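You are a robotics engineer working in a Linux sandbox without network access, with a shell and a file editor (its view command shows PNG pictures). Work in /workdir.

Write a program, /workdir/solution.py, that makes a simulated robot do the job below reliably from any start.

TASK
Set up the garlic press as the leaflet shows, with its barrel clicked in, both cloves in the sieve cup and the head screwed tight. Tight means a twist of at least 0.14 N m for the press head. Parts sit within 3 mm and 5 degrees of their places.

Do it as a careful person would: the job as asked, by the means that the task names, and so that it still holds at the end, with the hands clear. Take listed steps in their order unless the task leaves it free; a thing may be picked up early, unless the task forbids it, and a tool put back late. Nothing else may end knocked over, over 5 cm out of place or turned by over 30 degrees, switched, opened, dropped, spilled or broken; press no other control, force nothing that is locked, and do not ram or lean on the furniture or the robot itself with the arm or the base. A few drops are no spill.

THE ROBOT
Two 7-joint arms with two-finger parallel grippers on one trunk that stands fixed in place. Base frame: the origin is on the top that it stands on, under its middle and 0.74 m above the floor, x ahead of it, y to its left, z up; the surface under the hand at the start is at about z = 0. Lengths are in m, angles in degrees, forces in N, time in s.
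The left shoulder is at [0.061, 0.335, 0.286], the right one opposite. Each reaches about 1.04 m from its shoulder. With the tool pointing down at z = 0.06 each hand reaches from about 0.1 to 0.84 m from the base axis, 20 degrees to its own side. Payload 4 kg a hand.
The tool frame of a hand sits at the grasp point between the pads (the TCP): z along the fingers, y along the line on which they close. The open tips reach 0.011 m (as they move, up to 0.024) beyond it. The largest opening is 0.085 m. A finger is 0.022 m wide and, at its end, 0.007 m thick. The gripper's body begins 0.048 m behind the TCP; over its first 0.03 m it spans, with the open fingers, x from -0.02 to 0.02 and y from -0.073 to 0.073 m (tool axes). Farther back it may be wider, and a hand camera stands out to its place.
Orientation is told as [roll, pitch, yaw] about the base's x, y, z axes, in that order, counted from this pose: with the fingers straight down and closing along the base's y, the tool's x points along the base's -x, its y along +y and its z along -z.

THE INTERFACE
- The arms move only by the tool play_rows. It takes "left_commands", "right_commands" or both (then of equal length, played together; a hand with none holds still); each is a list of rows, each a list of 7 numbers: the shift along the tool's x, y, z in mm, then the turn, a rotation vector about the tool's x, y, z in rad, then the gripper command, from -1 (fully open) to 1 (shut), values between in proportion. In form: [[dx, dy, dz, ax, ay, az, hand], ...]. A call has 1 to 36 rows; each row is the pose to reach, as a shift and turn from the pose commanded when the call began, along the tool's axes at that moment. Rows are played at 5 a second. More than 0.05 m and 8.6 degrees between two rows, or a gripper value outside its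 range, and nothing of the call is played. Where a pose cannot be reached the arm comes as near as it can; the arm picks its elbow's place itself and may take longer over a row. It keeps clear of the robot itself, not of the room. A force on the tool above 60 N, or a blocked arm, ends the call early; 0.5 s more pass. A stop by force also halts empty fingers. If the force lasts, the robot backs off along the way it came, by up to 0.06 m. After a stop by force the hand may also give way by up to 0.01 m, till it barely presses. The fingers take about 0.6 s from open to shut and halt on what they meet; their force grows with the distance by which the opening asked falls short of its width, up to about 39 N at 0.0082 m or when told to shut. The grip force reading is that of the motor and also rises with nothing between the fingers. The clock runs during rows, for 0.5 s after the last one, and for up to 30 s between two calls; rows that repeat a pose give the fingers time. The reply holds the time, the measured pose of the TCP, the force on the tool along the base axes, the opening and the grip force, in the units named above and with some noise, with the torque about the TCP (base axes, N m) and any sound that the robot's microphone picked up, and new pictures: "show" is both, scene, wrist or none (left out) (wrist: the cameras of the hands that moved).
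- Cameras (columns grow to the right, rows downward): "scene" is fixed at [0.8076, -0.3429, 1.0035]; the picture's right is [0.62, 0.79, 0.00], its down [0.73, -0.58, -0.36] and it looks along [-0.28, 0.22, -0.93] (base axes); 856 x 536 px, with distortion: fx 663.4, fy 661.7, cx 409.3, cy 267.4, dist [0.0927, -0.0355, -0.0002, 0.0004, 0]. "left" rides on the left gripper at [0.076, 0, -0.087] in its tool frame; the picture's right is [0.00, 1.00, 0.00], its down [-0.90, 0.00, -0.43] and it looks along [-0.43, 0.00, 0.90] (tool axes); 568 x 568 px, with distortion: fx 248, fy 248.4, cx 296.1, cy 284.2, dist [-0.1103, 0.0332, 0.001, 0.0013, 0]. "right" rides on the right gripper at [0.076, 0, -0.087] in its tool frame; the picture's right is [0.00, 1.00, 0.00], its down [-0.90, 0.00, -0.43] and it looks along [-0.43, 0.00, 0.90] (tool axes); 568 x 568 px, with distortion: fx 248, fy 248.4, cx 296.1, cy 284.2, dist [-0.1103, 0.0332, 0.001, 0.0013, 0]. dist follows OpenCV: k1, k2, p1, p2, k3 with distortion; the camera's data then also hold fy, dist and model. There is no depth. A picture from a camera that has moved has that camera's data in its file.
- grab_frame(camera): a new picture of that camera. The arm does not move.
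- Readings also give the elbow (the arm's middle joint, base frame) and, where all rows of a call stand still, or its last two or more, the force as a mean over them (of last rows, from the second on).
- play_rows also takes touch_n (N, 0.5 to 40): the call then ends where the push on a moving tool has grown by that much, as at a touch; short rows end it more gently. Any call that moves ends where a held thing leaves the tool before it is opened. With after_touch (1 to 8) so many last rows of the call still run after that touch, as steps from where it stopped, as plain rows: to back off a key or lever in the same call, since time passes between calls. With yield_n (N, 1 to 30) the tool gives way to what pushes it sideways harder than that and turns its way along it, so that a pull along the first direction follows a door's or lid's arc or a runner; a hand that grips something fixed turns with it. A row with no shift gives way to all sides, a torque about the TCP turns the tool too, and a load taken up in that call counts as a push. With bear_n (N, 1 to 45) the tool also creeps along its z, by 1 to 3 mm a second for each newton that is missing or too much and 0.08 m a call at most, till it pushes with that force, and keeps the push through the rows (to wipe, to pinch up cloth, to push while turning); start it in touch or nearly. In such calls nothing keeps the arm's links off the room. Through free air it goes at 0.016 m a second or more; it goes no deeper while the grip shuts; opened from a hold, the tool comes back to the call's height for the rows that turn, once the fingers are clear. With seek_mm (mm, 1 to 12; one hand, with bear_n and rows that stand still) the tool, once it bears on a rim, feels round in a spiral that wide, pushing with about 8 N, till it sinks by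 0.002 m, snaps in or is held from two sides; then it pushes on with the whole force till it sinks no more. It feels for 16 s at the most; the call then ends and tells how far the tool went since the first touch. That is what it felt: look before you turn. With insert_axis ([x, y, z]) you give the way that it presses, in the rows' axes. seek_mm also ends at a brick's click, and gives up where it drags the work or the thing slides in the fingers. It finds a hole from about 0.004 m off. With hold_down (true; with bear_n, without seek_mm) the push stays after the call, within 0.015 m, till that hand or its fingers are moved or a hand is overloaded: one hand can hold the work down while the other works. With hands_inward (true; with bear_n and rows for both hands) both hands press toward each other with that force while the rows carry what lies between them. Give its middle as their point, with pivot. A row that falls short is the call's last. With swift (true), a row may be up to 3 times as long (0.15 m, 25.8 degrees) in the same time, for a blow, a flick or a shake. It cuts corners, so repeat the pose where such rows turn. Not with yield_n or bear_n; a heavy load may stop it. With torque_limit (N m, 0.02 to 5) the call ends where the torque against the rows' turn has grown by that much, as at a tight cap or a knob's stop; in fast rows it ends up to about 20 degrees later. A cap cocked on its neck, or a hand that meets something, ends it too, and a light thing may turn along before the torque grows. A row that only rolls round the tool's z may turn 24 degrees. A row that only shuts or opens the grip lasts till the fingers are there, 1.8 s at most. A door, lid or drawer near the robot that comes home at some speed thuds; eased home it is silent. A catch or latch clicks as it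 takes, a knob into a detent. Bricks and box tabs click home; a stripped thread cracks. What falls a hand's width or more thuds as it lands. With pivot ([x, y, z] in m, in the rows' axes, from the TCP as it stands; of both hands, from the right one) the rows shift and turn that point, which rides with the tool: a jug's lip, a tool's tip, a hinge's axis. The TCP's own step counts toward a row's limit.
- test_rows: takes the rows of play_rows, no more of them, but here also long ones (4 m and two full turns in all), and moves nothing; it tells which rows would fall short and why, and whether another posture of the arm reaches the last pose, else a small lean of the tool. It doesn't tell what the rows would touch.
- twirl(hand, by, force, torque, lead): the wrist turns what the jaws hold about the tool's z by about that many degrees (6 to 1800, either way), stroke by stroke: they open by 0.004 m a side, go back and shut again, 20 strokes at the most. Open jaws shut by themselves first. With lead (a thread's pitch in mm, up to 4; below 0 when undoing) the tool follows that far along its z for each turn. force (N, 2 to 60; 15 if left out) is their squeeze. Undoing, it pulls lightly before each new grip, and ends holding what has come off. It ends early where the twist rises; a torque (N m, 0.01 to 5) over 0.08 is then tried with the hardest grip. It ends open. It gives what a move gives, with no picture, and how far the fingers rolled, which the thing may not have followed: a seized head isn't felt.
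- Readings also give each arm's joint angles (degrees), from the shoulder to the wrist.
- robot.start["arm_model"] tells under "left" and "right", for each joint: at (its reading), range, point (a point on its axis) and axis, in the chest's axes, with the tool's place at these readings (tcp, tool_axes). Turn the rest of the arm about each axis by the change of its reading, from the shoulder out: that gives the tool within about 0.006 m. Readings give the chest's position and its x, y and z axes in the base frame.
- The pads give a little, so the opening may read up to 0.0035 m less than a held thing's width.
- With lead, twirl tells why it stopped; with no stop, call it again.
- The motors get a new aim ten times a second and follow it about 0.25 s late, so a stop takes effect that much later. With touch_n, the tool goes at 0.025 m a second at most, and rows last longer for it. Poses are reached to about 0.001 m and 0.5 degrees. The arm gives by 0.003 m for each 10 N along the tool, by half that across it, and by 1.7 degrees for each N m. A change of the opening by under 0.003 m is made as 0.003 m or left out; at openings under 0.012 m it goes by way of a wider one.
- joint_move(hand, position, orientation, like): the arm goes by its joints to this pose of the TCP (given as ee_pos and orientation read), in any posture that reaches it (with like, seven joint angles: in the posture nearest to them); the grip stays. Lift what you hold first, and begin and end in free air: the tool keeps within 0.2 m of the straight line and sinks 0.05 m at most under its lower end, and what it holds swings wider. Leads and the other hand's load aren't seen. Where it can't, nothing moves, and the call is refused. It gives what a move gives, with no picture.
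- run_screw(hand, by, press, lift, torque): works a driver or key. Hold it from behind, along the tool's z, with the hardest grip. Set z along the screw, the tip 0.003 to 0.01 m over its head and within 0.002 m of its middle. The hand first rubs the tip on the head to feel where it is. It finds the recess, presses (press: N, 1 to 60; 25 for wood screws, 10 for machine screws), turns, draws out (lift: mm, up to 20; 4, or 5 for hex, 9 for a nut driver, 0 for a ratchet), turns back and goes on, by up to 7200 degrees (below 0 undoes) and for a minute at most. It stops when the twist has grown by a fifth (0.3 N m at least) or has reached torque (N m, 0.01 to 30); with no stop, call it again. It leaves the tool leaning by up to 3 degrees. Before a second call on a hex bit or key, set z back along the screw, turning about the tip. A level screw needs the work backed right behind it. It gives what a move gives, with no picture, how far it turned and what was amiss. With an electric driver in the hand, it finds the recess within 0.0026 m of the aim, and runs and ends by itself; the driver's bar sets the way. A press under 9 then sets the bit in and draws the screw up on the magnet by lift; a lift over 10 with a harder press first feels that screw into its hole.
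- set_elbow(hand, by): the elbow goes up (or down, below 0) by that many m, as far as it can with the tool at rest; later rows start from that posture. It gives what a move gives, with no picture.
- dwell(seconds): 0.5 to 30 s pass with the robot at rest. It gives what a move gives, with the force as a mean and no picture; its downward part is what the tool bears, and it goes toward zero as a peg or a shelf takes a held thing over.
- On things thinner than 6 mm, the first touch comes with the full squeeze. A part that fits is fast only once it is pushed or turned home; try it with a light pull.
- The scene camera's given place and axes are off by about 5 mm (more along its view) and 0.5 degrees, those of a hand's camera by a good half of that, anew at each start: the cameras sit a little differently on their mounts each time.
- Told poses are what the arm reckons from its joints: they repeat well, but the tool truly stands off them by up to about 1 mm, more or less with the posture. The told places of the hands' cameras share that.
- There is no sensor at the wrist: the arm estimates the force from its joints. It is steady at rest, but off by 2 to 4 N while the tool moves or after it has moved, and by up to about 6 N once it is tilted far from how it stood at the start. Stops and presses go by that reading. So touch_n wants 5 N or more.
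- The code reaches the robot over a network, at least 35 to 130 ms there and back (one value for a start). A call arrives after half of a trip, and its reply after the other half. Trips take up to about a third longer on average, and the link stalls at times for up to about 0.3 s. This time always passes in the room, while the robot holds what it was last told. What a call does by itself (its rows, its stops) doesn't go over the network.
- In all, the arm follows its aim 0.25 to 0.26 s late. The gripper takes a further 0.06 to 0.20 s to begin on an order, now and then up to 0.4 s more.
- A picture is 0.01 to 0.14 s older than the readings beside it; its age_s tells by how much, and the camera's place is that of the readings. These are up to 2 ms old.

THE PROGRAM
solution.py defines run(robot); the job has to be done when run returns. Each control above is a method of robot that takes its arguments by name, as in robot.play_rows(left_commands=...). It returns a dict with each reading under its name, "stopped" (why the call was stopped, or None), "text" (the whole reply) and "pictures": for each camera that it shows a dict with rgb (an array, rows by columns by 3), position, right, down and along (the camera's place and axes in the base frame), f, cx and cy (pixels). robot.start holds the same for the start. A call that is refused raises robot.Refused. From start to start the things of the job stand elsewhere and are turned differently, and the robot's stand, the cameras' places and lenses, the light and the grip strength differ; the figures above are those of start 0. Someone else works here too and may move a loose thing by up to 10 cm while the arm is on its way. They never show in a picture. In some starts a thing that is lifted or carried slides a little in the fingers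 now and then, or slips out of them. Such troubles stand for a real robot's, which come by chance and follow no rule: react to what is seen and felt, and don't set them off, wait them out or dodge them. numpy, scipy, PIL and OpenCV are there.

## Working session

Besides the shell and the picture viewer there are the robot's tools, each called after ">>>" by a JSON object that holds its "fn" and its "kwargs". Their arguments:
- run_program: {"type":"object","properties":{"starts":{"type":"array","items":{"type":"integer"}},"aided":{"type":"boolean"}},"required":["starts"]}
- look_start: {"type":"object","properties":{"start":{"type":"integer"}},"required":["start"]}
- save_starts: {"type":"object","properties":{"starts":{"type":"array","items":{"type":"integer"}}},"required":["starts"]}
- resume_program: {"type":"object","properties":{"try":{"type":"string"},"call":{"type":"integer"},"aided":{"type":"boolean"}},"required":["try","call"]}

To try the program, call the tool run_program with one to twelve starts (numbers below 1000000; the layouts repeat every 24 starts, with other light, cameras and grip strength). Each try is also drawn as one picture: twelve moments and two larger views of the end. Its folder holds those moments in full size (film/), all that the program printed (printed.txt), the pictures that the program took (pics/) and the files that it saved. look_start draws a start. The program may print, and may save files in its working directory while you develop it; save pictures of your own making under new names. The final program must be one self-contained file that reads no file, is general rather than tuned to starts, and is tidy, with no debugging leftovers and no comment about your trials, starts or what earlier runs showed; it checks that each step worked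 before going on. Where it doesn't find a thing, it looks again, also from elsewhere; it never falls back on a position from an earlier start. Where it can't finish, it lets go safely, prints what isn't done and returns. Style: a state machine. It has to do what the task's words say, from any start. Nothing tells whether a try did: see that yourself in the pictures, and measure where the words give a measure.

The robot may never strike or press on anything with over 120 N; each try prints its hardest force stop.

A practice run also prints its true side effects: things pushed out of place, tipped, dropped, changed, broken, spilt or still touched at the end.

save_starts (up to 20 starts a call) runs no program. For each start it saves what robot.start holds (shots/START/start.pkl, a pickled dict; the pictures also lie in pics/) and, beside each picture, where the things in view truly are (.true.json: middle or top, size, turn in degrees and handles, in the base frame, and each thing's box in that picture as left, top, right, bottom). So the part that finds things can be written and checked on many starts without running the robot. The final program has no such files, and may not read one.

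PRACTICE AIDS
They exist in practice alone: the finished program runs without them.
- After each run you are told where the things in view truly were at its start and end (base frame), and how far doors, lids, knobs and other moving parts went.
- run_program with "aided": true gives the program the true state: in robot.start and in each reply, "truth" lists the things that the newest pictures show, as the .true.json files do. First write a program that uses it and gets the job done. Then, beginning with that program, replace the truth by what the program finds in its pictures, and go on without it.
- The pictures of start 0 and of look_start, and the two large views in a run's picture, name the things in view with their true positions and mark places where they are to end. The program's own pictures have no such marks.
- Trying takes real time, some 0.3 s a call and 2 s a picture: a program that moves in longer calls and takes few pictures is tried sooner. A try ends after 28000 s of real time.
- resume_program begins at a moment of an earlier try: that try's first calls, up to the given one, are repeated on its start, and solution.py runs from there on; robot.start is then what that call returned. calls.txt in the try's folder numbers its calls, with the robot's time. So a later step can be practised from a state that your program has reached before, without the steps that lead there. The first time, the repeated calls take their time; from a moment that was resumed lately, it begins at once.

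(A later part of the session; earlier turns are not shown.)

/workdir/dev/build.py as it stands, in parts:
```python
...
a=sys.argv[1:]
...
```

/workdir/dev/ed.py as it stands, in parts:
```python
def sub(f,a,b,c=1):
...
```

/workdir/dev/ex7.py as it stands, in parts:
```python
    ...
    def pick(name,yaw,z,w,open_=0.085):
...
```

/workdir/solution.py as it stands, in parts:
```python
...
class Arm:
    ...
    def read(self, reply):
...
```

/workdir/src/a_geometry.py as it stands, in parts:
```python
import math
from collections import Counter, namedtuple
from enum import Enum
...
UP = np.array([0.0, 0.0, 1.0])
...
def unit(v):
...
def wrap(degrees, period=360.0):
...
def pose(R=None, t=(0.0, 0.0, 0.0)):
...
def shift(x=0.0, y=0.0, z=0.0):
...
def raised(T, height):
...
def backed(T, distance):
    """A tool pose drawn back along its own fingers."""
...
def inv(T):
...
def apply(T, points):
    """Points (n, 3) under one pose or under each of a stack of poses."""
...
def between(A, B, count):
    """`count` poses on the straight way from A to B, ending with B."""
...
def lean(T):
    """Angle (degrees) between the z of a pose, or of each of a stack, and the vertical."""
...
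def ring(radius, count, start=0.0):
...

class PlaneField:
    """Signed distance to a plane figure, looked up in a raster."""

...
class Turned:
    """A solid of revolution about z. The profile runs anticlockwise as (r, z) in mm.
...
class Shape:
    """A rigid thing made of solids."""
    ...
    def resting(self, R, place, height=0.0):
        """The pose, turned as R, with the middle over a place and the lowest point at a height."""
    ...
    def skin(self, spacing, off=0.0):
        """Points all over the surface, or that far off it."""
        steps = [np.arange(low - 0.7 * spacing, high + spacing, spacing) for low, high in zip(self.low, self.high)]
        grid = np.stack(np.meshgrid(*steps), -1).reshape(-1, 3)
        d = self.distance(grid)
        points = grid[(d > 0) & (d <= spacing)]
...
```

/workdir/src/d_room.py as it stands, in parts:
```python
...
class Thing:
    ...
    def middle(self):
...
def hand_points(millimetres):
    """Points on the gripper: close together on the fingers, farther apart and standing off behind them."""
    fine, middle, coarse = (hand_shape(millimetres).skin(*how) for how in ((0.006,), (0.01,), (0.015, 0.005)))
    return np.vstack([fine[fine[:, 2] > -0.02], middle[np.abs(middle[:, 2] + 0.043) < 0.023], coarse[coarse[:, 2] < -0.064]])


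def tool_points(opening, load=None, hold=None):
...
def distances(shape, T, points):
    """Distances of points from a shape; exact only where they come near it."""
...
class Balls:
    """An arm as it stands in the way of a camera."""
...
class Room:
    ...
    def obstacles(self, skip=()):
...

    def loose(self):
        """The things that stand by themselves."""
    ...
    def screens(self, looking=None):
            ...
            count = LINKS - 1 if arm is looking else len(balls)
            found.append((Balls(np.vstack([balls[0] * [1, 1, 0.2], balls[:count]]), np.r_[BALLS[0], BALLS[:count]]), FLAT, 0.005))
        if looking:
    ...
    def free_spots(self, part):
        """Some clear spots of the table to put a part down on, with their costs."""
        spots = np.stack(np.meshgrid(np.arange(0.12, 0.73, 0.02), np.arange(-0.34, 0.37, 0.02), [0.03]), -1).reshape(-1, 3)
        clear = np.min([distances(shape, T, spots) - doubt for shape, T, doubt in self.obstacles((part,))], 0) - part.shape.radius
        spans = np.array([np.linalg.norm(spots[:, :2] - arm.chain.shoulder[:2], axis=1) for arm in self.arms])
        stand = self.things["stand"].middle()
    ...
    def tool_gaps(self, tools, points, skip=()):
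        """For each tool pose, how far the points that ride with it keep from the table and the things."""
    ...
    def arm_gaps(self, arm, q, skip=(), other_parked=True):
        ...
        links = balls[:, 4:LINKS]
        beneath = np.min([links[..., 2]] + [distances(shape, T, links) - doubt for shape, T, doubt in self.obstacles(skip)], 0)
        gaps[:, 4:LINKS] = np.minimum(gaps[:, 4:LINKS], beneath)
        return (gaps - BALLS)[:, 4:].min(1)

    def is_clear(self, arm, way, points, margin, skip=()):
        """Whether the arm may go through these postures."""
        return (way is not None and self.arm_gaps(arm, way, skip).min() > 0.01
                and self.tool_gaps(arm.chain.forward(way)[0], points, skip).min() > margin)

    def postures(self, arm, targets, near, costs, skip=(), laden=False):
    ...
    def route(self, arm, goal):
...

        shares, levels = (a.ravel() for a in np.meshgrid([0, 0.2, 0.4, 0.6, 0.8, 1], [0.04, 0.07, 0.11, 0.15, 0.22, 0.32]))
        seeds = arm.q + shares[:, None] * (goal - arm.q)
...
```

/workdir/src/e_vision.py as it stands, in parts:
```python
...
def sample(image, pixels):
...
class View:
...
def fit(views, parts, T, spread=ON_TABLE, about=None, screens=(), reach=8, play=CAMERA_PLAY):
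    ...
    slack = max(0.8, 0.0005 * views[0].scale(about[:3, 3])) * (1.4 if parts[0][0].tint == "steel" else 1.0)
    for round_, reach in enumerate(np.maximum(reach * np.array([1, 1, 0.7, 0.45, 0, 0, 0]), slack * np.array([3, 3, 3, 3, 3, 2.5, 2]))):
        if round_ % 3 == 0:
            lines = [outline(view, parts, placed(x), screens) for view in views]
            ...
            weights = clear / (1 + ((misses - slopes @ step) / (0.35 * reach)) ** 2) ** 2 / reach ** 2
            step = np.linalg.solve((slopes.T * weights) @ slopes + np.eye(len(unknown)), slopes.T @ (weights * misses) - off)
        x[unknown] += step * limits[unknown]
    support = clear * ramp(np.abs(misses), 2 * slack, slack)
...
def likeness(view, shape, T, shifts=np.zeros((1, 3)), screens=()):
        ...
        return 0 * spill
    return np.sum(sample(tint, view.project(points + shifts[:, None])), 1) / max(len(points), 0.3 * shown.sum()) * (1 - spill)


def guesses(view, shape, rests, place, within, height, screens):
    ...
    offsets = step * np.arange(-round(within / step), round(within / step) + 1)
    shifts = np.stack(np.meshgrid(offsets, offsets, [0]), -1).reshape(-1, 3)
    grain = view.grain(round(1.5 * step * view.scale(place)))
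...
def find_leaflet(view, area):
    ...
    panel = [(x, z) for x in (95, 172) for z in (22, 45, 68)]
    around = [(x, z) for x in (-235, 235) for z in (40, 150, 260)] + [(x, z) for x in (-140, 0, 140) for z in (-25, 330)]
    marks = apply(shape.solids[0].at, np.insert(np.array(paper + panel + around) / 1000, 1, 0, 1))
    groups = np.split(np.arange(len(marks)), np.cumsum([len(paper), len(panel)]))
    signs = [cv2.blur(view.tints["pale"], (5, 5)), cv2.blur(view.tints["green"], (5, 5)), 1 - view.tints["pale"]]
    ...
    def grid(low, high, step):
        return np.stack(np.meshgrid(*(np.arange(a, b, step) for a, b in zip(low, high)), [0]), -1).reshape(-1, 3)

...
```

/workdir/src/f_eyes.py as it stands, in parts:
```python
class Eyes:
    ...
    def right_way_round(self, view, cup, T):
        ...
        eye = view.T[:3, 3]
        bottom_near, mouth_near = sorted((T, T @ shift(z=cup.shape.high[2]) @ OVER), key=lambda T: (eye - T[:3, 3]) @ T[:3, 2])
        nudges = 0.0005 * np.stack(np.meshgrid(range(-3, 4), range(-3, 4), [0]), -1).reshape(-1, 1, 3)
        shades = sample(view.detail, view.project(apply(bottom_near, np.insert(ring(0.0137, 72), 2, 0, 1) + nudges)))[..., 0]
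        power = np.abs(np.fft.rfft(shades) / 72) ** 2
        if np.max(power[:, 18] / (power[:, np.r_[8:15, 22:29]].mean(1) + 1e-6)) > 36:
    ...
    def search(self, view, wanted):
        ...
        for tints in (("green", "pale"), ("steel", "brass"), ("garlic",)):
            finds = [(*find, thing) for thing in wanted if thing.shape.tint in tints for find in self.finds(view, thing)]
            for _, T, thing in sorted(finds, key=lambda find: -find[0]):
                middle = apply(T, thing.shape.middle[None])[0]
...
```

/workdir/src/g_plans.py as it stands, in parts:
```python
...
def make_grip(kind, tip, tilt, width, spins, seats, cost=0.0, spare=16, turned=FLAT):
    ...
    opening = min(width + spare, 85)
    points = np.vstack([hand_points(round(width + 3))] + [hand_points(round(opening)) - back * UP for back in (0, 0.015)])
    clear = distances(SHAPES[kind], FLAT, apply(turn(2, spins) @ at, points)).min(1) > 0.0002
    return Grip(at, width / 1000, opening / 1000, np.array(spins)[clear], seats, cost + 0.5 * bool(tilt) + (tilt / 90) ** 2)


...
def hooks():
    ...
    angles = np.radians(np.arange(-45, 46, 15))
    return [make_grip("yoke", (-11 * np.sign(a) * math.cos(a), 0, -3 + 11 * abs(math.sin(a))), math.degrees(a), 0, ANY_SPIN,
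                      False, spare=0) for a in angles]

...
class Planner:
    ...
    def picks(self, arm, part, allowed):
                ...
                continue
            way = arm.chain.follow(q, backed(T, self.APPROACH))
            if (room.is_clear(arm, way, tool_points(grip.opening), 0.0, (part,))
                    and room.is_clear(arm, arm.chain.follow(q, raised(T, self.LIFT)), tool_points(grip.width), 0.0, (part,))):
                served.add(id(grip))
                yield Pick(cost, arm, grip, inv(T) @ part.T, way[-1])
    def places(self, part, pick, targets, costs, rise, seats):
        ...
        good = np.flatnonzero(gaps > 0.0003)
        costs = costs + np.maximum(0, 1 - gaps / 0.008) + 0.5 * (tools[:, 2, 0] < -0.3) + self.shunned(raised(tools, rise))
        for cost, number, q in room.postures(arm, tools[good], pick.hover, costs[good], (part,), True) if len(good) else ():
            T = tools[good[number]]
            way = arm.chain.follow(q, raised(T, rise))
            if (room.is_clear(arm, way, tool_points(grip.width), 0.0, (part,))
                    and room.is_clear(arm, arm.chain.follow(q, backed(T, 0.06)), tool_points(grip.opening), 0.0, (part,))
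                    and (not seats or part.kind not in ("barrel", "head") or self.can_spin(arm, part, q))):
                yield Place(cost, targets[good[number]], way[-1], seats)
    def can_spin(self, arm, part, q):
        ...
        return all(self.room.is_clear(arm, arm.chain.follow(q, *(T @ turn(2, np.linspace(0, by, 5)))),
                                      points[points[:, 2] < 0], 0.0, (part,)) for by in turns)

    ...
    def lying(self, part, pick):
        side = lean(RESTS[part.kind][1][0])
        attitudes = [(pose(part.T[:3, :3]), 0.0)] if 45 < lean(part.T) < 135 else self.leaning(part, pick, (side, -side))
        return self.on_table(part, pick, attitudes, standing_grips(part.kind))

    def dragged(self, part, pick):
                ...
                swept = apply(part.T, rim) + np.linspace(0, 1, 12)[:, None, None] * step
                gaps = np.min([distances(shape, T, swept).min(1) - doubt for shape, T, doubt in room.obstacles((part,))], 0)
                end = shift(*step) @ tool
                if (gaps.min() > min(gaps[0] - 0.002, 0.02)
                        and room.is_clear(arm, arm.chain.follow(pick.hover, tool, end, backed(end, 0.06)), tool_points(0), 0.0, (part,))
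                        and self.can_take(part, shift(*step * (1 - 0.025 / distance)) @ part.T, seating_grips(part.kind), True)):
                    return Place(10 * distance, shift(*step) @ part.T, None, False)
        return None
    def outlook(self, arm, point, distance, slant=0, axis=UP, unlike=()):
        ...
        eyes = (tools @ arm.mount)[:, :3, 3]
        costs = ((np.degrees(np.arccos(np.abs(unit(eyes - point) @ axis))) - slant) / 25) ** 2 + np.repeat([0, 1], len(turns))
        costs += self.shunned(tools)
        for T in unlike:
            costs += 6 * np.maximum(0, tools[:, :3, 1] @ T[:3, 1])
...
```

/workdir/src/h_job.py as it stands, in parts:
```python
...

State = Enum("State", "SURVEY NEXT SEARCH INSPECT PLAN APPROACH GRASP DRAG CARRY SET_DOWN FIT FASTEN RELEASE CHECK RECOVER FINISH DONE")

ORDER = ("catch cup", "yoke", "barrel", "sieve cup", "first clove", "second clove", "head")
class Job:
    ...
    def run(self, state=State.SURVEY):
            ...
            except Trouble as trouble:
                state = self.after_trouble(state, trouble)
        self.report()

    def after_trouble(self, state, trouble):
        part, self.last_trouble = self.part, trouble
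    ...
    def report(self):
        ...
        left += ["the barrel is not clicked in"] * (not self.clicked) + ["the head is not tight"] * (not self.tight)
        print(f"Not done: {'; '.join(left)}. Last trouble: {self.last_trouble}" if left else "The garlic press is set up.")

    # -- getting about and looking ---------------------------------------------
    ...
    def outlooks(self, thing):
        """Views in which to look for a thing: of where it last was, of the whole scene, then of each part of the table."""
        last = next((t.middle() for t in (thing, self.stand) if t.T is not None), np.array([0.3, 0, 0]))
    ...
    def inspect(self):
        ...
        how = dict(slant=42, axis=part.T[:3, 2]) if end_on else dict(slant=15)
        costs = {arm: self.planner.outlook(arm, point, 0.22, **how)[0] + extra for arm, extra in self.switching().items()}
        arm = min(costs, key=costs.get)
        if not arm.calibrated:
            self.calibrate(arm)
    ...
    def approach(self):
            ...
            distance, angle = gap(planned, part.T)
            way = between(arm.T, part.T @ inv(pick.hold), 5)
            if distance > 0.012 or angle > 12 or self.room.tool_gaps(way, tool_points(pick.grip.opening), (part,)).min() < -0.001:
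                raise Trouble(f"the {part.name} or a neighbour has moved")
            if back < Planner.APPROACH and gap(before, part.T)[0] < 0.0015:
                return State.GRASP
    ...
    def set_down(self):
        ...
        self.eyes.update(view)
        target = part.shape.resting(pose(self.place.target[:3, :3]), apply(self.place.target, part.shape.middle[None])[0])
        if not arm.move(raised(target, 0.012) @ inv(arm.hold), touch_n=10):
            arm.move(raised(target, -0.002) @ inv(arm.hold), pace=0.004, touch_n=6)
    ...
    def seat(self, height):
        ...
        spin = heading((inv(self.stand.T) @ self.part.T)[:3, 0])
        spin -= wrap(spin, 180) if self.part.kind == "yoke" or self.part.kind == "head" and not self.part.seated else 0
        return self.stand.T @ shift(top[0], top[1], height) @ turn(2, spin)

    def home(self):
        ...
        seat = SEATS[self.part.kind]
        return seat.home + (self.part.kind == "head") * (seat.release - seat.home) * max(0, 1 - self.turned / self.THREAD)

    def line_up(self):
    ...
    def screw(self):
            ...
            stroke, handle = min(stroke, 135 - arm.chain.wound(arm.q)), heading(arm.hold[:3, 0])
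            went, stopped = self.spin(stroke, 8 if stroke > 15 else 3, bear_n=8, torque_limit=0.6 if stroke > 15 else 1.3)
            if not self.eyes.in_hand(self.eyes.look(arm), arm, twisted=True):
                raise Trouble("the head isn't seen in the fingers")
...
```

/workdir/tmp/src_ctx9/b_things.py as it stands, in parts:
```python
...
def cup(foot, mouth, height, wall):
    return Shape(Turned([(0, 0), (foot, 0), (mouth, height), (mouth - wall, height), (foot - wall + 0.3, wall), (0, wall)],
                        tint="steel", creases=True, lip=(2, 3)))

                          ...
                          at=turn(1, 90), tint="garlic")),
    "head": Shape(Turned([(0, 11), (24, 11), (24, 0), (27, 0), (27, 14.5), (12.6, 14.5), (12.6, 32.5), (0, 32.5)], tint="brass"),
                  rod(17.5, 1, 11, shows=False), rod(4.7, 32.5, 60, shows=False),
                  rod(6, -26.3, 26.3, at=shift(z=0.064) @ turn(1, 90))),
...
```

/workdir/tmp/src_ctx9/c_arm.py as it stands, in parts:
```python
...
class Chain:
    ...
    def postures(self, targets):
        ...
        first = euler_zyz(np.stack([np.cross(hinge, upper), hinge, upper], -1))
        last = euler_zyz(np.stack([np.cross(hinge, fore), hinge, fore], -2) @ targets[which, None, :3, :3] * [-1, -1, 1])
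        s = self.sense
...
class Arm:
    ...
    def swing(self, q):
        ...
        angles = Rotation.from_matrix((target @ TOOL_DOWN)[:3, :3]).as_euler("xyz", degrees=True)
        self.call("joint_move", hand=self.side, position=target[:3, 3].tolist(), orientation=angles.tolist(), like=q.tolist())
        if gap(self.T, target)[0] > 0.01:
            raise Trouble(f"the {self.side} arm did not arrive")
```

```bash
cd /workdir && python dev/build.py final && awk 'length>120 {print FILENAME": "FNR": "length}' src/*.py; python -m pyflakes solution.py 2>&1 | head; python - <<'E'
import ast,re,collections
s=open('/workdir/solution.py').read()
t=ast.parse(s)
defs=set()
for n in ast.walk(t):
    if isinstance(n,(ast.FunctionDef,ast.ClassDef)): defs.add(n.name)
    if isinstance(n,ast.Name) and isinstance(n.ctx,ast.Store): defs.add(n.id)
    if isinstance(n,ast.Attribute) and isinstance(n.ctx,ast.Store): defs.add(n.attr)
    if isinstance(n,ast.alias): defs.add(n.asname or n.name)
    if isinstance(n,ast.arg): defs.add(n.arg)
used=set()
for n in ast.walk(t):
    if isinstance(n,ast.Name) and isinstance(n.ctx,ast.Load): used.add(n.id)
    if isinstance(n,ast.Attribute) and isinstance(n.ctx,ast.Load): used.add(n.attr)
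print(sorted(defs-used))
# unused args / locals per function
for f in ast.walk(t):
    if isinstance(f,ast.FunctionDef):
        st={a.arg for a in f.args.args}|{n.id for n in ast.walk(f) if isinstance(n,ast.Name) and isinstance(n.ctx,ast.Store)}
        ld={n.id for n in ast.walk(f) if isinstance(n,ast.Name) and isinstance(n.ctx,ast.Load)}
        u=st-ld-{'_','self'}
        if u: print(f.name,u)
E
```

```text
2055 lines
src/b_things.py: 12: 123
src/b_things.py: 34: 129
src/c_arm.py: 100: 121
src/c_arm.py: 197: 126
src/d_room.py: 27: 125
src/d_room.py: 148: 130
src/d_room.py: 155: 123
src/d_room.py: 156: 130
src/d_room.py: 201: 127
src/d_room.py: 238: 123
src/e_vision.py: 173: 136
src/e_vision.py: 191: 125
src/e_vision.py: 242: 126
src/e_vision.py: 273: 121
src/f_eyes.py: 40: 127
src/f_eyes.py: 42: 125
src/f_eyes.py: 78: 121
src/g_plans.py: 23: 122
src/g_plans.py: 25: 124
src/g_plans.py: 74: 124
src/g_plans.py: 150: 126
src/g_plans.py: 159: 123
src/g_plans.py: 160: 124
src/g_plans.py: 164: 121
src/g_plans.py: 212: 121
src/g_plans.py: 223: 124
src/g_plans.py: 226: 136
src/g_plans.py: 227: 129
src/g_plans.py: 241: 126
src/h_job.py: 7: 136
src/h_job.py: 69: 123
src/h_job.py: 112: 123
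src/h_job.py: 165: 122
src/h_job.py: 211: 130
src/h_job.py: 265: 122
src/h_job.py: 351: 123
src/h_job.py: 361: 122
src/h_job.py: 455: 122
python3.13: No module named pyflakes
['_', '__call__', 'approach', 'carry', 'check', 'drag', 'fasten', 'finish', 'grasp', 'inspect', 'recover', 'set_down', 'survey']
```

```bash
cd /workdir && cp -r src tmp/src_before_tidy && cat dev/ed.py && cat > tmp/tidy.py <<'E'
from ed import sub
sub('a','import math\n','''"""Sets up a garlic press as its leaflet shows: catch cup, yoke, barrel, sieve cup, two cloves, head.

Things are found and measured by fitting their edges to the cameras' pictures. One arm works at a time,
while the other is parked. The state machine at the end of the file takes each part through

    NEXT -> (SEARCH) -> INSPECT -> PLAN -> APPROACH -> GRASP -> CARRY -> FIT -> FASTEN -> RELEASE -> CHECK

A part that can't go to its seat with the grip at hand goes by DRAG or SET_DOWN and is taken again.
A step that fails raises a Trouble, which leads to RECOVER, or to FINISH when a part has to be given up.
"""

import math
''')
sub('b','''    return Shape(Turned([(0, 0), (foot, 0), (mouth, height), (mouth - wall, height), (foot - wall + 0.3, wall), (0, wall)],
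                        tint="steel", creases=True, lip=(2, 3)))''','''    profile = [(0, 0), (foot, 0), (mouth, height), (mouth - wall, height), (foot - wall + 0.3, wall), (0, wall)]
    return Shape(Turned(profile, tint="steel", creases=True, lip=(2, 3)))''')
sub('b','''(12.6, 32.5), (0, 32.5)], tint="brass"),''','''(12.6, 32.5), (0, 32.5)],
                         tint="brass"),''')
sub('c','''        last = euler_zyz(np.stack([np.cross(hinge, fore), hinge, fore], -2) @ targets[which, None, :3, :3] * [-1, -1, 1])''',
'''        in_forearm = np.stack([np.cross(hinge, fore), hinge, fore], -2) @ targets[which, None, :3, :3]
        last = euler_zyz(in_forearm * [-1, -1, 1])''')
sub('c','''position=target[:3, 3].tolist(), orientation=angles.tolist(), like=q.tolist())''','''position=target[:3, 3].tolist(), orientation=angles.tolist(),
                  like=q.tolist())''')
sub('d','''    return np.vstack([fine[fine[:, 2] > -0.02], middle[np.abs(middle[:, 2] + 0.043) < 0.023], coarse[coarse[:, 2] < -0.064]])''',
'''    return np.vstack([fine[fine[:, 2] > -0.02], middle[np.abs(middle[:, 2] + 0.043) < 0.023],
                      coarse[coarse[:, 2] < -0.064]])''')
sub('d','''            found.append((Balls(np.vstack([balls[0] * [1, 1, 0.2], balls[:count]]), np.r_[BALLS[0], BALLS[:count]]), FLAT, 0.005))''',
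'''            foot = balls[0] * [1, 1, 0.2]
            found.append((Balls(np.vstack([foot, balls[:count]]), np.r_[BALLS[0], BALLS[:count]]), FLAT, 0.005))''')
sub('d','''        spots = np.stack(np.meshgrid(np.arange(0.12, 0.73, 0.02), np.arange(-0.34, 0.37, 0.02), [0.03]), -1).reshape(-1, 3)
        clear = np.min([distances(shape, T, spots) - doubt for shape, T, doubt in self.obstacles((part,))], 0) - part.shape.radius
''','''        spots = lattice(np.arange(0.12, 0.73, 0.02), np.arange(-0.34, 0.37, 0.02), [0.03])
        clear = self.clearance(spots, (part,)) - part.shape.radius
''')
sub('d','''    def loose(self):''','''    def clearance(self, points, skip):
        """How far points keep from the things and the mast."""
        return np.min([distances(shape, T, points) - doubt for shape, T, doubt in self.obstacles(skip)], 0)

    def loose(self):''')
sub('d','''        beneath = np.min([links[..., 2]] + [distances(shape, T, links) - doubt for shape, T, doubt in self.obstacles(skip)], 0)
        gaps[:, 4:LINKS] = np.minimum(gaps[:, 4:LINKS], beneath)
''','''        gaps[:, 4:LINKS] = np.min([gaps[:, 4:LINKS], links[..., 2], self.clearance(links, skip)], 0)
''')
sub('d','''        shares, levels = (a.ravel() for a in np.meshgrid([0, 0.2, 0.4, 0.6, 0.8, 1], [0.04, 0.07, 0.11, 0.15, 0.22, 0.32]))''',
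'''        shares, levels = lattice([0, 0.2, 0.4, 0.6, 0.8, 1], [0.04, 0.07, 0.11, 0.15, 0.22, 0.32]).T''')
sub('a','''class PlaneField:''','''def lattice(*steps):
    """All points that have these steps along the axes."""
    return np.stack(np.meshgrid(*steps), -1).reshape(-1, len(steps))


class PlaneField:''')
sub('a','''        steps = [np.arange(low - 0.7 * spacing, high + spacing, spacing) for low, high in zip(self.low, self.high)]
        grid = np.stack(np.meshgrid(*steps), -1).reshape(-1, 3)
''','''        grid = lattice(*(np.arange(a - 0.7 * spacing, b + spacing, spacing) for a, b in zip(self.low, self.high)))
''')
sub('e','''    for round_, reach in enumerate(np.maximum(reach * np.array([1, 1, 0.7, 0.45, 0, 0, 0]), slack * np.array([3, 3, 3, 3, 3, 2.5, 2]))):
''','''    reaches = np.maximum(reach * np.array([1, 1, 0.7, 0.45, 0, 0, 0]), slack * np.array([3, 3, 3, 3, 3, 2.5, 2]))
    for round_, reach in enumerate(reaches):
''')
sub('e','''            step = np.linalg.solve((slopes.T * weights) @ slopes + np.eye(len(unknown)), slopes.T @ (weights * misses) - off)
''','''            stiffness = (slopes.T * weights) @ slopes + np.eye(len(unknown))
            step = np.linalg.solve(stiffness, slopes.T @ (weights * misses) - off)
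''')
sub('e','''    return np.sum(sample(tint, view.project(points + shifts[:, None])), 1) / max(len(points), 0.3 * shown.sum()) * (1 - spill)
''','''    covered = np.sum(sample(tint, view.project(points + shifts[:, None])), 1)
    return covered / max(len(points), 0.3 * shown.sum()) * (1 - spill)
''')
sub('e','''    shifts = np.stack(np.meshgrid(offsets, offsets, [0]), -1).reshape(-1, 3)''','''    shifts = lattice(offsets, offsets, [0])''')
sub('e','''    around = [(x, z) for x in (-235, 235) for z in (40, 150, 260)] + [(x, z) for x in (-140, 0, 140) for z in (-25, 330)]
''','''    around = [(x, z) for x in (-235, 235) for z in (40, 150, 260)]
    around += [(x, z) for x in (-140, 0, 140) for z in (-25, 330)]
''')
sub('e','''        return np.stack(np.meshgrid(*(np.arange(a, b, step) for a, b in zip(low, high)), [0]), -1).reshape(-1, 3)''',
'''        return lattice(*(np.arange(a, b, step) for a, b in zip(low, high)), [0])''')
sub('f','''        bottom_near, mouth_near = sorted((T, T @ shift(z=cup.shape.high[2]) @ OVER), key=lambda T: (eye - T[:3, 3]) @ T[:3, 2])
        nudges = 0.0005 * np.stack(np.meshgrid(range(-3, 4), range(-3, 4), [0]), -1).reshape(-1, 1, 3)
        shades = sample(view.detail, view.project(apply(bottom_near, np.insert(ring(0.0137, 72), 2, 0, 1) + nudges)))[..., 0]
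''','''        both = T, T @ shift(z=cup.shape.high[2]) @ OVER
        bottom_near, mouth_near = sorted(both, key=lambda T: (eye - T[:3, 3]) @ T[:3, 2])
        circles = np.insert(ring(0.0137, 72), 2, 0, 1) + 0.0005 * lattice(range(-3, 4), range(-3, 4), [0])[:, None]
        shades = sample(view.detail, view.project(apply(bottom_near, circles)))[..., 0]
''')
sub('f','''            finds = [(*find, thing) for thing in wanted if thing.shape.tint in tints for find in self.finds(view, thing)]
''','''            finds = [(*find, t) for t in wanted if t.shape.tint in tints for find in self.finds(view, t)]
''')
sub('g','''    points = np.vstack([hand_points(round(width + 3))] + [hand_points(round(opening)) - back * UP for back in (0, 0.015)])
''','''    points = np.vstack([hand_points(round(width + 3)), *(hand_points(round(opening)) - z * UP for z in (0, 0.015))])
''')
sub('g','''    return Grip(at, width / 1000, opening / 1000, np.array(spins)[clear], seats, cost + 0.5 * bool(tilt) + (tilt / 90) ** 2)
''','''    cost += 0.5 * bool(tilt) + (tilt / 90) ** 2
    return Grip(at, width / 1000, opening / 1000, np.array(spins)[clear], seats, cost)
''')
sub('g','''    return [make_grip("yoke", (-11 * np.sign(a) * math.cos(a), 0, -3 + 11 * abs(math.sin(a))), math.degrees(a), 0, ANY_SPIN,
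                      False, spare=0) for a in angles]''','''    return [make_grip("yoke", (-11 * np.sign(a) * math.cos(a), 0, -3 + 11 * abs(math.sin(a))), math.degrees(a), 0,
                      ANY_SPIN, False, spare=0) for a in angles]''')
sub('g','''            way = arm.chain.follow(q, backed(T, self.APPROACH))
            if (room.is_clear(arm, way, tool_points(grip.opening), 0.0, (part,))
                    and room.is_clear(arm, arm.chain.follow(q, raised(T, self.LIFT)), tool_points(grip.width), 0.0, (part,))):
''','''            way = arm.chain.follow(q, backed(T, self.APPROACH))
            if (room.is_clear(arm, way, tool_points(grip.opening), part)
                    and room.is_clear(arm, arm.chain.follow(q, raised(T, self.LIFT)), tool_points(grip.width), part)):
''')
sub('g','''        costs = costs + np.maximum(0, 1 - gaps / 0.008) + 0.5 * (tools[:, 2, 0] < -0.3) + self.shunned(raised(tools, rise))
        for cost, number, q in room.postures(arm, tools[good], pick.hover, costs[good], (part,), True) if len(good) else ():
''','''        if not len(good):
            return
        costs = costs + np.maximum(0, 1 - gaps / 0.008) + 0.5 * (tools[:, 2, 0] < -0.3)
        costs += self.shunned(raised(tools, rise))
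        for cost, number, q in room.postures(arm, tools[good], pick.hover, costs[good], (part,), True):
''')
sub('g','''            if (room.is_clear(arm, way, tool_points(grip.width), 0.0, (part,))
                    and room.is_clear(arm, arm.chain.follow(q, backed(T, 0.06)), tool_points(grip.opening), 0.0, (part,))
''','''            if (room.is_clear(arm, way, tool_points(grip.width), part)
                    and room.is_clear(arm, arm.chain.follow(q, backed(T, 0.06)), tool_points(grip.opening), part)
''')
sub('g','''points[points[:, 2] < 0], 0.0, (part,)) for by in turns)''','''points[points[:, 2] < 0], part) for by in turns)''')
sub('g','''        attitudes = [(pose(part.T[:3, :3]), 0.0)] if 45 < lean(part.T) < 135 else self.leaning(part, pick, (side, -side))
''','''        on_its_side = 45 < lean(part.T) < 135
        attitudes = [(pose(part.T[:3, :3]), 0.0)] if on_its_side else self.leaning(part, pick, (side, -side))
''')
sub('g','''                gaps = np.min([distances(shape, T, swept).min(1) - doubt for shape, T, doubt in room.obstacles((part,))], 0)
                end = shift(*step) @ tool
                if (gaps.min() > min(gaps[0] - 0.002, 0.02)
                        and room.is_clear(arm, arm.chain.follow(pick.hover, tool, end, backed(end, 0.06)), tool_points(0), 0.0, (part,))
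                        and self.can_take(part, shift(*step * (1 - 0.025 / distance)) @ part.T, seating_grips(part.kind), True)):
''','''                gaps = room.clearance(swept, (part,)).min(1)
                if gaps.min() <= min(gaps[0] - 0.002, 0.02):
                    continue
                end, trailing = shift(*step) @ tool, shift(*step * (1 - 0.025 / distance)) @ part.T
                way = arm.chain.follow(pick.hover, tool, end, backed(end, 0.06))
                if (room.is_clear(arm, way, tool_points(0), part)
                        and self.can_take(part, trailing, seating_grips(part.kind), True)):
''')
sub('g','''        costs = ((np.degrees(np.arccos(np.abs(unit(eyes - point) @ axis))) - slant) / 25) ** 2 + np.repeat([0, 1], len(turns))
        costs += self.shunned(tools)
''','''        slants = np.degrees(np.arccos(np.minimum(np.abs(unit(eyes - point) @ axis), 1)))
        costs = ((slants - slant) / 25) ** 2 + np.repeat([0, 1], len(turns)) + self.shunned(tools)
''')
sub('d','''    def is_clear(self, arm, way, points, margin, skip=()):
        """Whether the arm may go through these postures."""
        return (way is not None and self.arm_gaps(arm, way, skip).min() > 0.01
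                and self.tool_gaps(arm.chain.forward(way)[0], points, skip).min() > margin)
''','''    def is_clear(self, arm, way, points, part):
        """Whether the arm may go through these postures while it handles a part."""
        return (way is not None and self.arm_gaps(arm, way, (part,)).min() > 0.01
                and self.tool_gaps(arm.chain.forward(way)[0], points, (part,)).min() > 0)
''')
sub('h','''State = Enum("State", "SURVEY NEXT SEARCH INSPECT PLAN APPROACH GRASP DRAG CARRY SET_DOWN FIT FASTEN RELEASE CHECK RECOVER FINISH DONE")
''','''State = Enum("State", "SURVEY NEXT SEARCH INSPECT PLAN APPROACH GRASP DRAG CARRY SET_DOWN "
                      "FIT FASTEN RELEASE CHECK RECOVER FINISH DONE")
''')
sub('h','''        print(f"Not done: {'; '.join(left)}. Last trouble: {self.last_trouble}" if left else "The garlic press is set up.")
''','''        if left:
            print(f"Not done: {'; '.join(left)}. Last trouble: {self.last_trouble}")
        else:
            print("The garlic press is set up.")
''')
sub('h','''"""Views in which to look for a thing: of where it last was, of the whole scene, then of each part of the table."""''',
'''"""Views in which to look for a thing: of where it last was, of the scene, then of each part of the table."""''')
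sub('h','''        costs = {arm: self.planner.outlook(arm, point, 0.22, **how)[0] + extra for arm, extra in self.switching().items()}
        arm = min(costs, key=costs.get)
''','''        arm = min(self.arms, key=lambda arm: self.planner.outlook(arm, point, 0.22, **how)[0] + self.switching()[arm])
''')
sub('h','''            way = between(arm.T, part.T @ inv(pick.hold), 5)
            if distance > 0.012 or angle > 12 or self.room.tool_gaps(way, tool_points(pick.grip.opening), (part,)).min() < -0.001:
''','''            way = between(arm.T, part.T @ inv(pick.hold), 5)
            clearance = self.room.tool_gaps(way, tool_points(pick.grip.opening), (part,)).min()
            if distance > 0.012 or angle > 12 or clearance < -0.001:
''')
sub('h','''        target = part.shape.resting(pose(self.place.target[:3, :3]), apply(self.place.target, part.shape.middle[None])[0])
''','''        planned = self.place.target
        target = part.shape.resting(pose(planned[:3, :3]), apply(planned, part.shape.middle[None])[0])
''')
sub('h','''        spin -= wrap(spin, 180) if self.part.kind == "yoke" or self.part.kind == "head" and not self.part.seated else 0
''','''        if self.part.kind == "yoke" or self.part.kind == "head" and not self.part.seated:
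            spin -= wrap(spin, 180)
''')
sub('h','''        return seat.home + (self.part.kind == "head") * (seat.release - seat.home) * max(0, 1 - self.turned / self.THREAD)
''','''        unscrewed = max(0, 1 - self.turned / self.THREAD) if self.part.kind == "head" else 0
        return seat.home + unscrewed * (seat.release - seat.home)
''')
sub('h','''            went, stopped = self.spin(stroke, 8 if stroke > 15 else 3, bear_n=8, torque_limit=0.6 if stroke > 15 else 1.3)
''','''            pace, limit = (8, 0.6) if stroke > 15 else (3, 1.3)
            went, stopped = self.spin(stroke, pace, bear_n=8, torque_limit=limit)
''')
sub('h','''                state = self.after_trouble(state, trouble)
''','''                state = self.after_trouble(state, trouble)
            except (ArithmeticError, ValueError, cv2.error) as error:
                state = self.after_trouble(state, Trouble(f"a picture or a plan couldn't be worked out ({error})", 4))
''')
E
dev/py tmp/tidy.py && python dev/build.py final && awk 'length>120 {print FILENAME": "FNR": "length}' src/*.py; grep -n "is_clear" src/*.py dev/*.py | cut -c1-170
```

```text
def sub(f,a,b,c=1):
    f='/workdir/'+(f if '/' in f else [x for x in __import__('glob').glob('src/*.py') if x.split('/')[1].startswith(f)][0])
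    s=open(f).read(); assert s.count(a)>=1,(f,a); assert c==0 or s.count(a)==c,(f,a,s.count(a)); open(f,'w').write(s.replace(a,b))
2100 lines
src/h_job.py: 358: 123
src/d_room.py:210:    def is_clear(self, arm, way, points, part):
src/g_plans.py:150:            if (room.is_clear(arm, way, tool_points(grip.opening), part)
src/g_plans.py:151:                    and room.is_clear(arm, arm.chain.follow(q, raised(T, self.LIFT)), tool_points(grip.width), part)):
src/g_plans.py:167:            if (room.is_clear(arm, way, tool_points(grip.width), part)
src/g_plans.py:168:                    and room.is_clear(arm, arm.chain.follow(q, backed(T, 0.06)), tool_points(grip.opening), part)
src/g_plans.py:176:        return all(self.room.is_clear(arm, arm.chain.follow(q, *(T @ turn(2, np.linspace(0, by, 5)))),
src/g_plans.py:233:                if (room.is_clear(arm, way, tool_points(0), part)
```

```bash
cd /workdir && cat > tmp/t2.py <<'E'
from ed import sub
sub('h','''        below = {"barrel": "yoke", "sieve cup": "barrel", "clove": "barrel", "head": "barrel"}.get(self.part.kind, "stand")
        base = self.things[below]
''','''        below = {"catch cup": "stand", "yoke": "stand", "barrel": "yoke"}.get(self.part.kind, "barrel")
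        base = self.things[below]
''')
E
dev/py tmp/t2.py; python dev/build.py; head -30 dev/t_plan.py; head -30 dev/t_search.py; (time timeout 550 dev/py dev/t_search.py 2>&1 | tail -30 | cut -c1-200)
```

```text
2223 lines
from lib import *
t=time.time()
for k in SEATS: g=grips(k); print(k,len(g),sum(len(x.spins) for x in g),sum(x.seats for x in g),round(time.time()-t,1))
for n in map(int,sys.argv[1:]):
    room=true_room(n); P=Planner(room)
    for a in room.arms: set_q(a,Room.PARKED)
    extra={a:0.0 for a in room.arms}
    for name in ['catch cup','yoke','barrel','sieve cup','first clove','second clove','head']:
        part=room.things[name]; out=[]
        for step in range(4):
            t=time.time()
            pick,place=P.plan(part,extra)
            if pick is None: out.append('FAIL'); break
            tool=part.T@inv(pick.hold)
            out.append(f"{pick.arm.side[0]} w{1000*pick.grip.width:.0f} a{lean(pick.grip.at)*-1+180:.0f} z{1000*(pick.grip.at@[0,0,finger_reach(pick.grip.width),1])[2]:.1f} tilt{180-lean(tool):.0f} c{pick.cost:.1f}+{place.cost:.1f} "+('SEAT' if place.seats else f'({place.target[0,3]:.2f},{place.target[1,3]:.2f}) lean{lean(place.target):.0f}')+f' {time.time()-t:.1f}s')
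            extra={a:0.0 if a is pick.arm else 1.5 for a in room.arms}
            room.put(part,place.target if place.seats else settled(part.shape,place.target),0.001)
            if place.seats: break
        print(n,f'{name:12s}',' -> '.join(out),flush=True)
        room.put(part,room.things['stand'].T@shift(z=SEATS[part.kind].home),0.0); part.seated=True
from lib import *
# full search on the start's scene picture; prints match of each find, '!' where wrong
import lib
for n in map(int,sys.argv[1:]):
    st=start(n); rb=FakeRobot(st); arms=[Arm(rb,s,None) for s in('left','right')]; room=Room(arms); eyes=Eyes(rb,room); tr=true_room(n)
    p=st['pictures']['scene']; v=View(p,camera_pose(p),room.screens()); v.error=0.02
    oldfit=lib.fit; allf=[]
    def spyfit(views,parts,*a,**k): r=oldfit(views,parts,*a,**k); allf.append((parts[0][0],r[0])); return r
    lib.fit=spyfit; t=time.time(); eyes.search(v,list(room.things.values())); lib.fit=oldfit; out=[]
    for k,th in room.things.items():
        T=tr.things[k]
        if k=='leaflet': out.append('leaf:-' if th.lost else f'leaf:{allf[0][1].match:.2f}'); continue
        if T.T is None: continue
        cands=[x for x in tr.things.values() if x.kind==th.kind and x.T is not None]
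        if th.lost:
            if th.kind=='clove': T=max(cands,key=lambda c:min([np.linalg.norm(c.middle()-x.middle()) for x in room.known() if x.kind=='clove']+[1]))
            near=sorted([f for sh,f in allf if sh is th.shape and np.linalg.norm(f.T[:3,3]-T.T[:3,3])<(0.02 if th.kind=='clove' else 0.04)],key=lambda f:-f.match)
            out.append(f"{k[:5]}:-"+(f"(m{near[0].match:.2f} s{near[0].seen:.2f} a{likeness(v,th.shape,near[0].T)[0]:.2f})" if near else '' if not v.open_at(v.project(T.middle()[None]))[0] else '(NOSEED)'))
        else:
            d=min(np.linalg.norm(th.middle()-x.middle()) for x in cands); f=[f for kk,f in allf if f.T is th.T][0]
            out.append(f"{k[:5]}:{f.match:.2f}"+(f'!!!WRONG(l{lean(th.T):.0f} d{d:.2f})' if d>0.03 or abs(lean(th.T)-lean(T.T))>10 else ''))
    print(n,' '.join(out),f'{time.time()-t:.0f}s',flush=True)
real	0m1.228s
user	0m1.037s
sys	0m0.124s
```

```bash
cd /workdir && (time timeout 570 dev/py dev/t_plan.py 2>&1 | tail -30 | cut -c1-170)
```

```text
catch cup 24 576 5 0.6
yoke 22 44 9 1.3
barrel 25 600 1 2.4
sieve cup 25 600 7 3.1
clove 244 428 244 3.7
head 23 482 1 4.9
real	0m5.758s
user	0m6.303s
sys	0m0.590s
```

```bash
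cd /workdir && (timeout 500 dev/py dev/t_search.py 0 2 5 9 14 23 > tmp/s.txt 2>&1 &) ; timeout 560 dev/py dev/t_plan.py $(seq 0 23) > tmp/p.txt 2>&1; cat tmp/s.txt | cut -c1-200; grep -c SEAT tmp/p.txt; grep -E "FAIL|Error|Traceback" tmp/p.txt | cut -c1-200; wc -l tmp/p.txt
```

```text
0 leaf:0.63 stand:0.65 sauce:0.67 catch:0.93 yoke:0.89 barre:0.79 sieve:0.87 head:0.58 first:0.70 secon:0.67 18s
2 leaf:0.77 stand:0.77 sauce:0.86 catch:0.85 yoke:0.90 barre:0.83 sieve:0.83 head:- first:0.74 secon:0.57 13s
5 leaf:0.80 stand:0.73 sauce:0.83 catch:0.81 yoke:0.87 barre:0.72 sieve:0.88 head:0.60 first:0.69 secon:0.68 14s
9 leaf:0.55 stand:0.75 sauce:0.72 catch:0.88 yoke:0.90 barre:0.74 sieve:0.86 head:0.65 first:0.67 secon:0.59 17s
14 leaf:0.74 stand:0.76 sauce:0.84 catch:0.92 yoke:0.89 barre:0.76 sieve:0.79 head:0.58 first:0.72 secon:0.69 15s
23 leaf:0.67 stand:0.78 sauce:0.72 catch:0.91 yoke:0.87 barre:0.74 sieve:0.86 head:0.64 first:0.69 secon:0.68 16s
168
174 tmp/p.txt
```

>>> {"fn": "run_program", "kwargs": {"starts": [100,101,102,103], "aided": false}}

```text
start 100: the program ran to its end; ended at 579 s after 302 calls; force stops 0; side effects: none; picture: runs/042_start100/film.png
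truly, at the start (base frame, m): press stand middle [0.228, 0.007, 0.044], turned -78.0 degrees; steel catch cup middle [0.085, 0.089, 0.016], turned -58.0 degrees; press yoke middle [0.316, -0.211, 0.005], turned -95.0 degrees; steel sieve cup middle [0.354, 0.034, 0.022], turned -128.0 degrees; plump garlic clove middle [0.237, 0.326, 0.011], turned -110.0 degrees; plump garlic clove middle [0.229, 0.289, 0.011], turned -94.0 degrees; brass barrel middle [0.115, -0.216, 0.029], turned -25.0 degrees; press head middle [0.153, -0.405, 0.027], turned -14.0 degrees; leaflet middle [0.57, 0.041, 0.133], turned -102.0 degrees; white saucer middle [0.232, 0.306, 0.008], turned -102.0 degrees
truly, at the end (base frame, m): press stand middle [0.228, 0.007, 0.044], turned -78.0 degrees; steel catch cup middle [0.228, 0.007, 0.031], turned -105.0 degrees; press yoke middle [0.228, 0.008, 0.075], turned -78.0 degrees; brass barrel middle [0.228, 0.008, 0.087], turned -80.0 degrees; press head middle [0.228, 0.008, 0.14], turned 103.0 degrees
218:approach: the head or a neighbour has moved
The garlic press is set up.
calls 302 robot 579s cpu 133s wall 641s

start 101: the program ran to its end; ended at 546 s after 280 calls; force stops 0; side effects: none; picture: runs/042_start101/film.png
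truly, at the start (base frame, m): press stand middle [0.222, 0.026, 0.044], turned 177.0 degrees; steel catch cup middle [0.152, 0.143, 0.016], turned 122.0 degrees; press yoke middle [0.249, -0.129, 0.005], turned -77.0 degrees; steel sieve cup middle [0.292, -0.324, 0.022], turned 117.0 degrees; plump garlic clove middle [0.191, 0.289, 0.011], turned -82.0 degrees; plump garlic clove middle [0.201, 0.252, 0.011], turned -66.0 degrees; brass barrel middle [0.133, -0.093, 0.029], turned 110.0 degrees; press head middle [0.223, -0.43, 0.027], turned -99.0 degrees; leaflet middle [0.494, -0.088, 0.133], turned -98.0 degrees; white saucer middle [0.196, 0.269, 0.008], turned -75.0 degrees
truly, at the end (base frame, m): press stand middle [0.222, 0.026, 0.044], turned 177.0 degrees; steel catch cup middle [0.222, 0.026, 0.031], turned 74.0 degrees; press yoke middle [0.222, 0.026, 0.075], turned 177.0 degrees; brass barrel middle [0.222, 0.026, 0.087], turned 175.0 degrees; press head middle [0.222, 0.026, 0.14], turned 173.0 degrees
46:approach: the yoke or a neighbour has moved
The garlic press is set up.
calls 280 robot 546s cpu 113s wall 600s

start 102: the program ran to its end; ended at 524 s after 276 calls; force stops 0; side effects: none; picture: runs/042_start102/film.png
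truly, at the start (base frame, m): press stand middle [0.484, -0.093, 0.044], turned 178.0 degrees; steel catch cup middle [0.258, -0.028, 0.016], turned 120.0 degrees; press yoke middle [0.884, -0.081, 0.005], turned 64.0 degrees; steel sieve cup middle [0.673, -0.269, 0.022], turned -6.0 degrees; plump garlic clove middle [0.227, -0.172, 0.011], turned 9.0 degrees; plump garlic clove middle [0.263, -0.161, 0.011], turned 25.0 degrees; brass barrel middle [0.542, -0.299, 0.029], turned -41.0 degrees; press head middle [0.708, -0.141, 0.027], turned 122.0 degrees; leaflet middle [0.472, 0.19, 0.133], turned -12.0 degrees; white saucer middle [0.247, -0.166, 0.008], turned 17.0 degrees
truly, at the end (base frame, m): press stand middle [0.484, -0.093, 0.044], turned 178.0 degrees; steel catch cup middle [0.484, -0.093, 0.031], turned 103.0 degrees; press yoke middle [0.484, -0.093, 0.075], turned 178.0 degrees; steel sieve cup middle [0.485, -0.093, 0.083], turned 3.0 degrees; plump garlic clove middle [0.475, -0.092, 0.071], turned -80.0 degrees; plump garlic clove middle [0.49, -0.091, 0.07], turned 178.0 degrees; brass barrel middle [0.484, -0.093, 0.087], turned -64.0 degrees; press head middle [0.484, -0.093, 0.14], turned 178.0 degrees
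118:approach: the sieve cup or a neighbour has moved
The garlic press is set up.
calls 276 robot 524s cpu 109s wall 574s

start 103: the program ran to its end; ended at 696 s after 304 calls; force stops 0; side effects: none; picture: runs/042_start103/film.png
truly, at the start (base frame, m): press stand middle [0.219, 0.022, 0.044], turned 13.0 degrees; steel catch cup middle [0.364, 0.113, 0.016], turned -87.0 degrees; press yoke middle [0.472, -0.241, 0.005], turned -80.0 degrees; steel sieve cup middle [0.143, -0.265, 0.022], turned -84.0 degrees; plump garlic clove middle [0.217, 0.242, 0.011], turned -113.0 degrees; plump garlic clove middle [0.206, 0.206, 0.011], turned -97.0 degrees; brass barrel middle [0.088, -0.108, 0.029], turned 113.0 degrees; press head middle [0.234, -0.136, 0.027], turned 107.0 degrees; leaflet middle [0.553, 0.112, 0.133], turned -99.0 degrees; white saucer middle [0.211, 0.222, 0.008], turned -106.0 degrees
truly, at the end (base frame, m): press stand middle [0.219, 0.022, 0.044], turned 13.0 degrees; steel catch cup middle [0.219, 0.022, 0.031], turned -120.0 degrees; press yoke middle [0.219, 0.022, 0.075], turned -168.0 degrees; brass barrel middle [0.219, 0.022, 0.087], turned -170.0 degrees; press head middle [0.219, 0.022, 0.14], turned -167.0 degrees
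198:carry: the head slipped out of the fingers
210:inspect: the head isn't where it was seen
The garlic press is set up.
calls 304 robot 696s cpu 273s wall 825s
```

View /workdir/runs/042_start103/film.png

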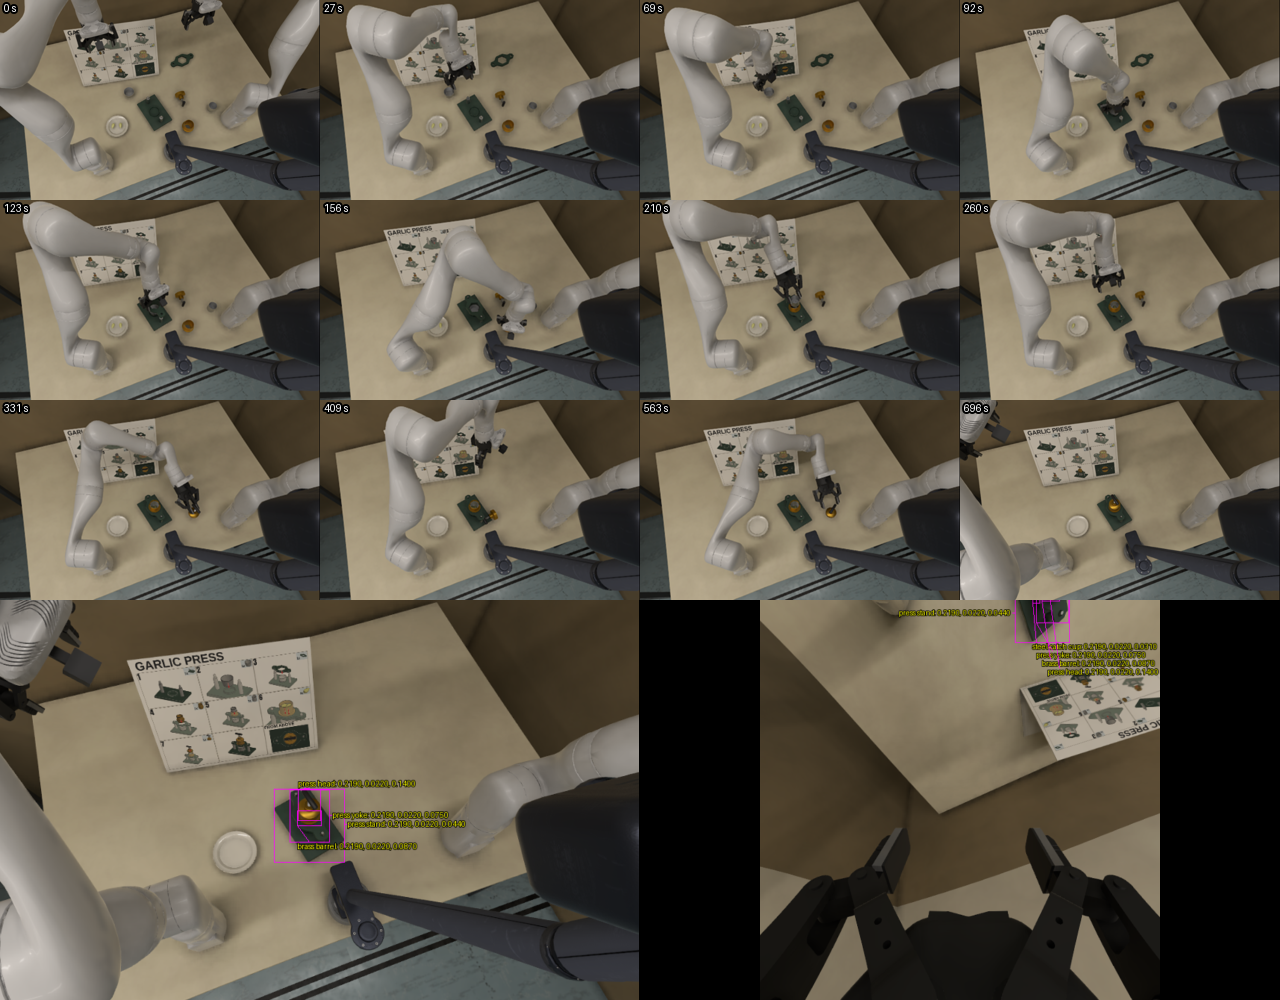

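```bash
cd /workdir && cat dev/tight.py | head -20; dev/py dev/tight.py 42 | cut -c1-220; for s in 100 101 102 103; do echo $s $(grep -E "garlic [0-9]" runs/042_start$s/log.txt | awk '{print $NF}' | tr '\n' ' ') $(grep -oE "heard: [a-z]+" runs/042_start$s/log.txt | tr '\n' ' '); done; ls runs/042_start103
```

```text
import sys, pickle, glob, re
for d in sorted(glob.glob(f'runs/{int(sys.argv[1]):03d}_start*')):
    L = open(d + '/log.txt').read().splitlines()
    i = max([k for k, l in enumerate(L) if 'STATE FASTEN head' in l] or [len(L)])
    out = []
    for l in L[i:]:
        if 'torque_limit' in l:
            m = re.search(r"\] \[[-\d.]+, [-\d.]+, ([-\d.]+)\] F.*Mz ([-\d.]+).*q7 \S+ ?(.*)", l); out.append(f"hand{m[1]} Mz{m[2]} {m[3][:14]}")
        elif 'in_hand' in l or 'measure' in l:
            m = re.search(r"true tilt\S+ yaw(\S+)", l)
            v = re.search(r"vs nominal \[.* (\S+) *\]", l.split('] (')[0] + ']')
            out.append(('  ' if 'in_hand' in l else 'CHECK ') + (f"true{m[1]}" if m else '') + (f" rel{v[1]}" if v else '') + ' |')
        elif 'heard' in l or 'TROUBLE' in l: out.append(l[-40:])
    print(d, ' '.join(out[-int(sys.argv[2]) if len(sys.argv) > 2 else -9:]))
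runs/042_start100 hand132.4 Mz0.02     rel179.2 | hand117.7 Mz0.15     rel179.3 | hand102.9 Mz0.3     rel179.6 | hand-90.3 Mz0.5     rel-13.2 | CHECK  |
runs/042_start101 hand-153.6 Mz0.19     rel0.5 | hand-168.2 Mz0.14     rel0.2 | hand177.0 Mz0.19     rel-0.5 | hand162.7 Mz0.64     rel-11.4 | CHECK  |
runs/042_start102 hand-155.0 Mz0.11     rel1.1 | hand-169.6 Mz0.22     rel1. | hand176.3 Mz0.73     rel-1.1 | hand160.7 Mz0.39     rel-17.5 | CHECK  |
runs/042_start103 hand42.6 Mz-0.14     rel0.1 | hand28.0 Mz0.07     rel0. | hand13.2 Mz0.18     rel0. | hand-1.5 Mz0.44     rel-13.2 | CHECK  |
100 0.156 0.156 0.23 0.23 heard: snap
101 0.152 0.152 0.467 0.467 heard: snap
102 0.116 0.116 0.485 0.485 heard: snap
103 0.168 0.168 0.358 0.358 heard: snap
calls.pkl
calls.txt
film
film.png
log.txt
looks.pkl
pics
printed.txt
snaps.pkl
solution.py
```

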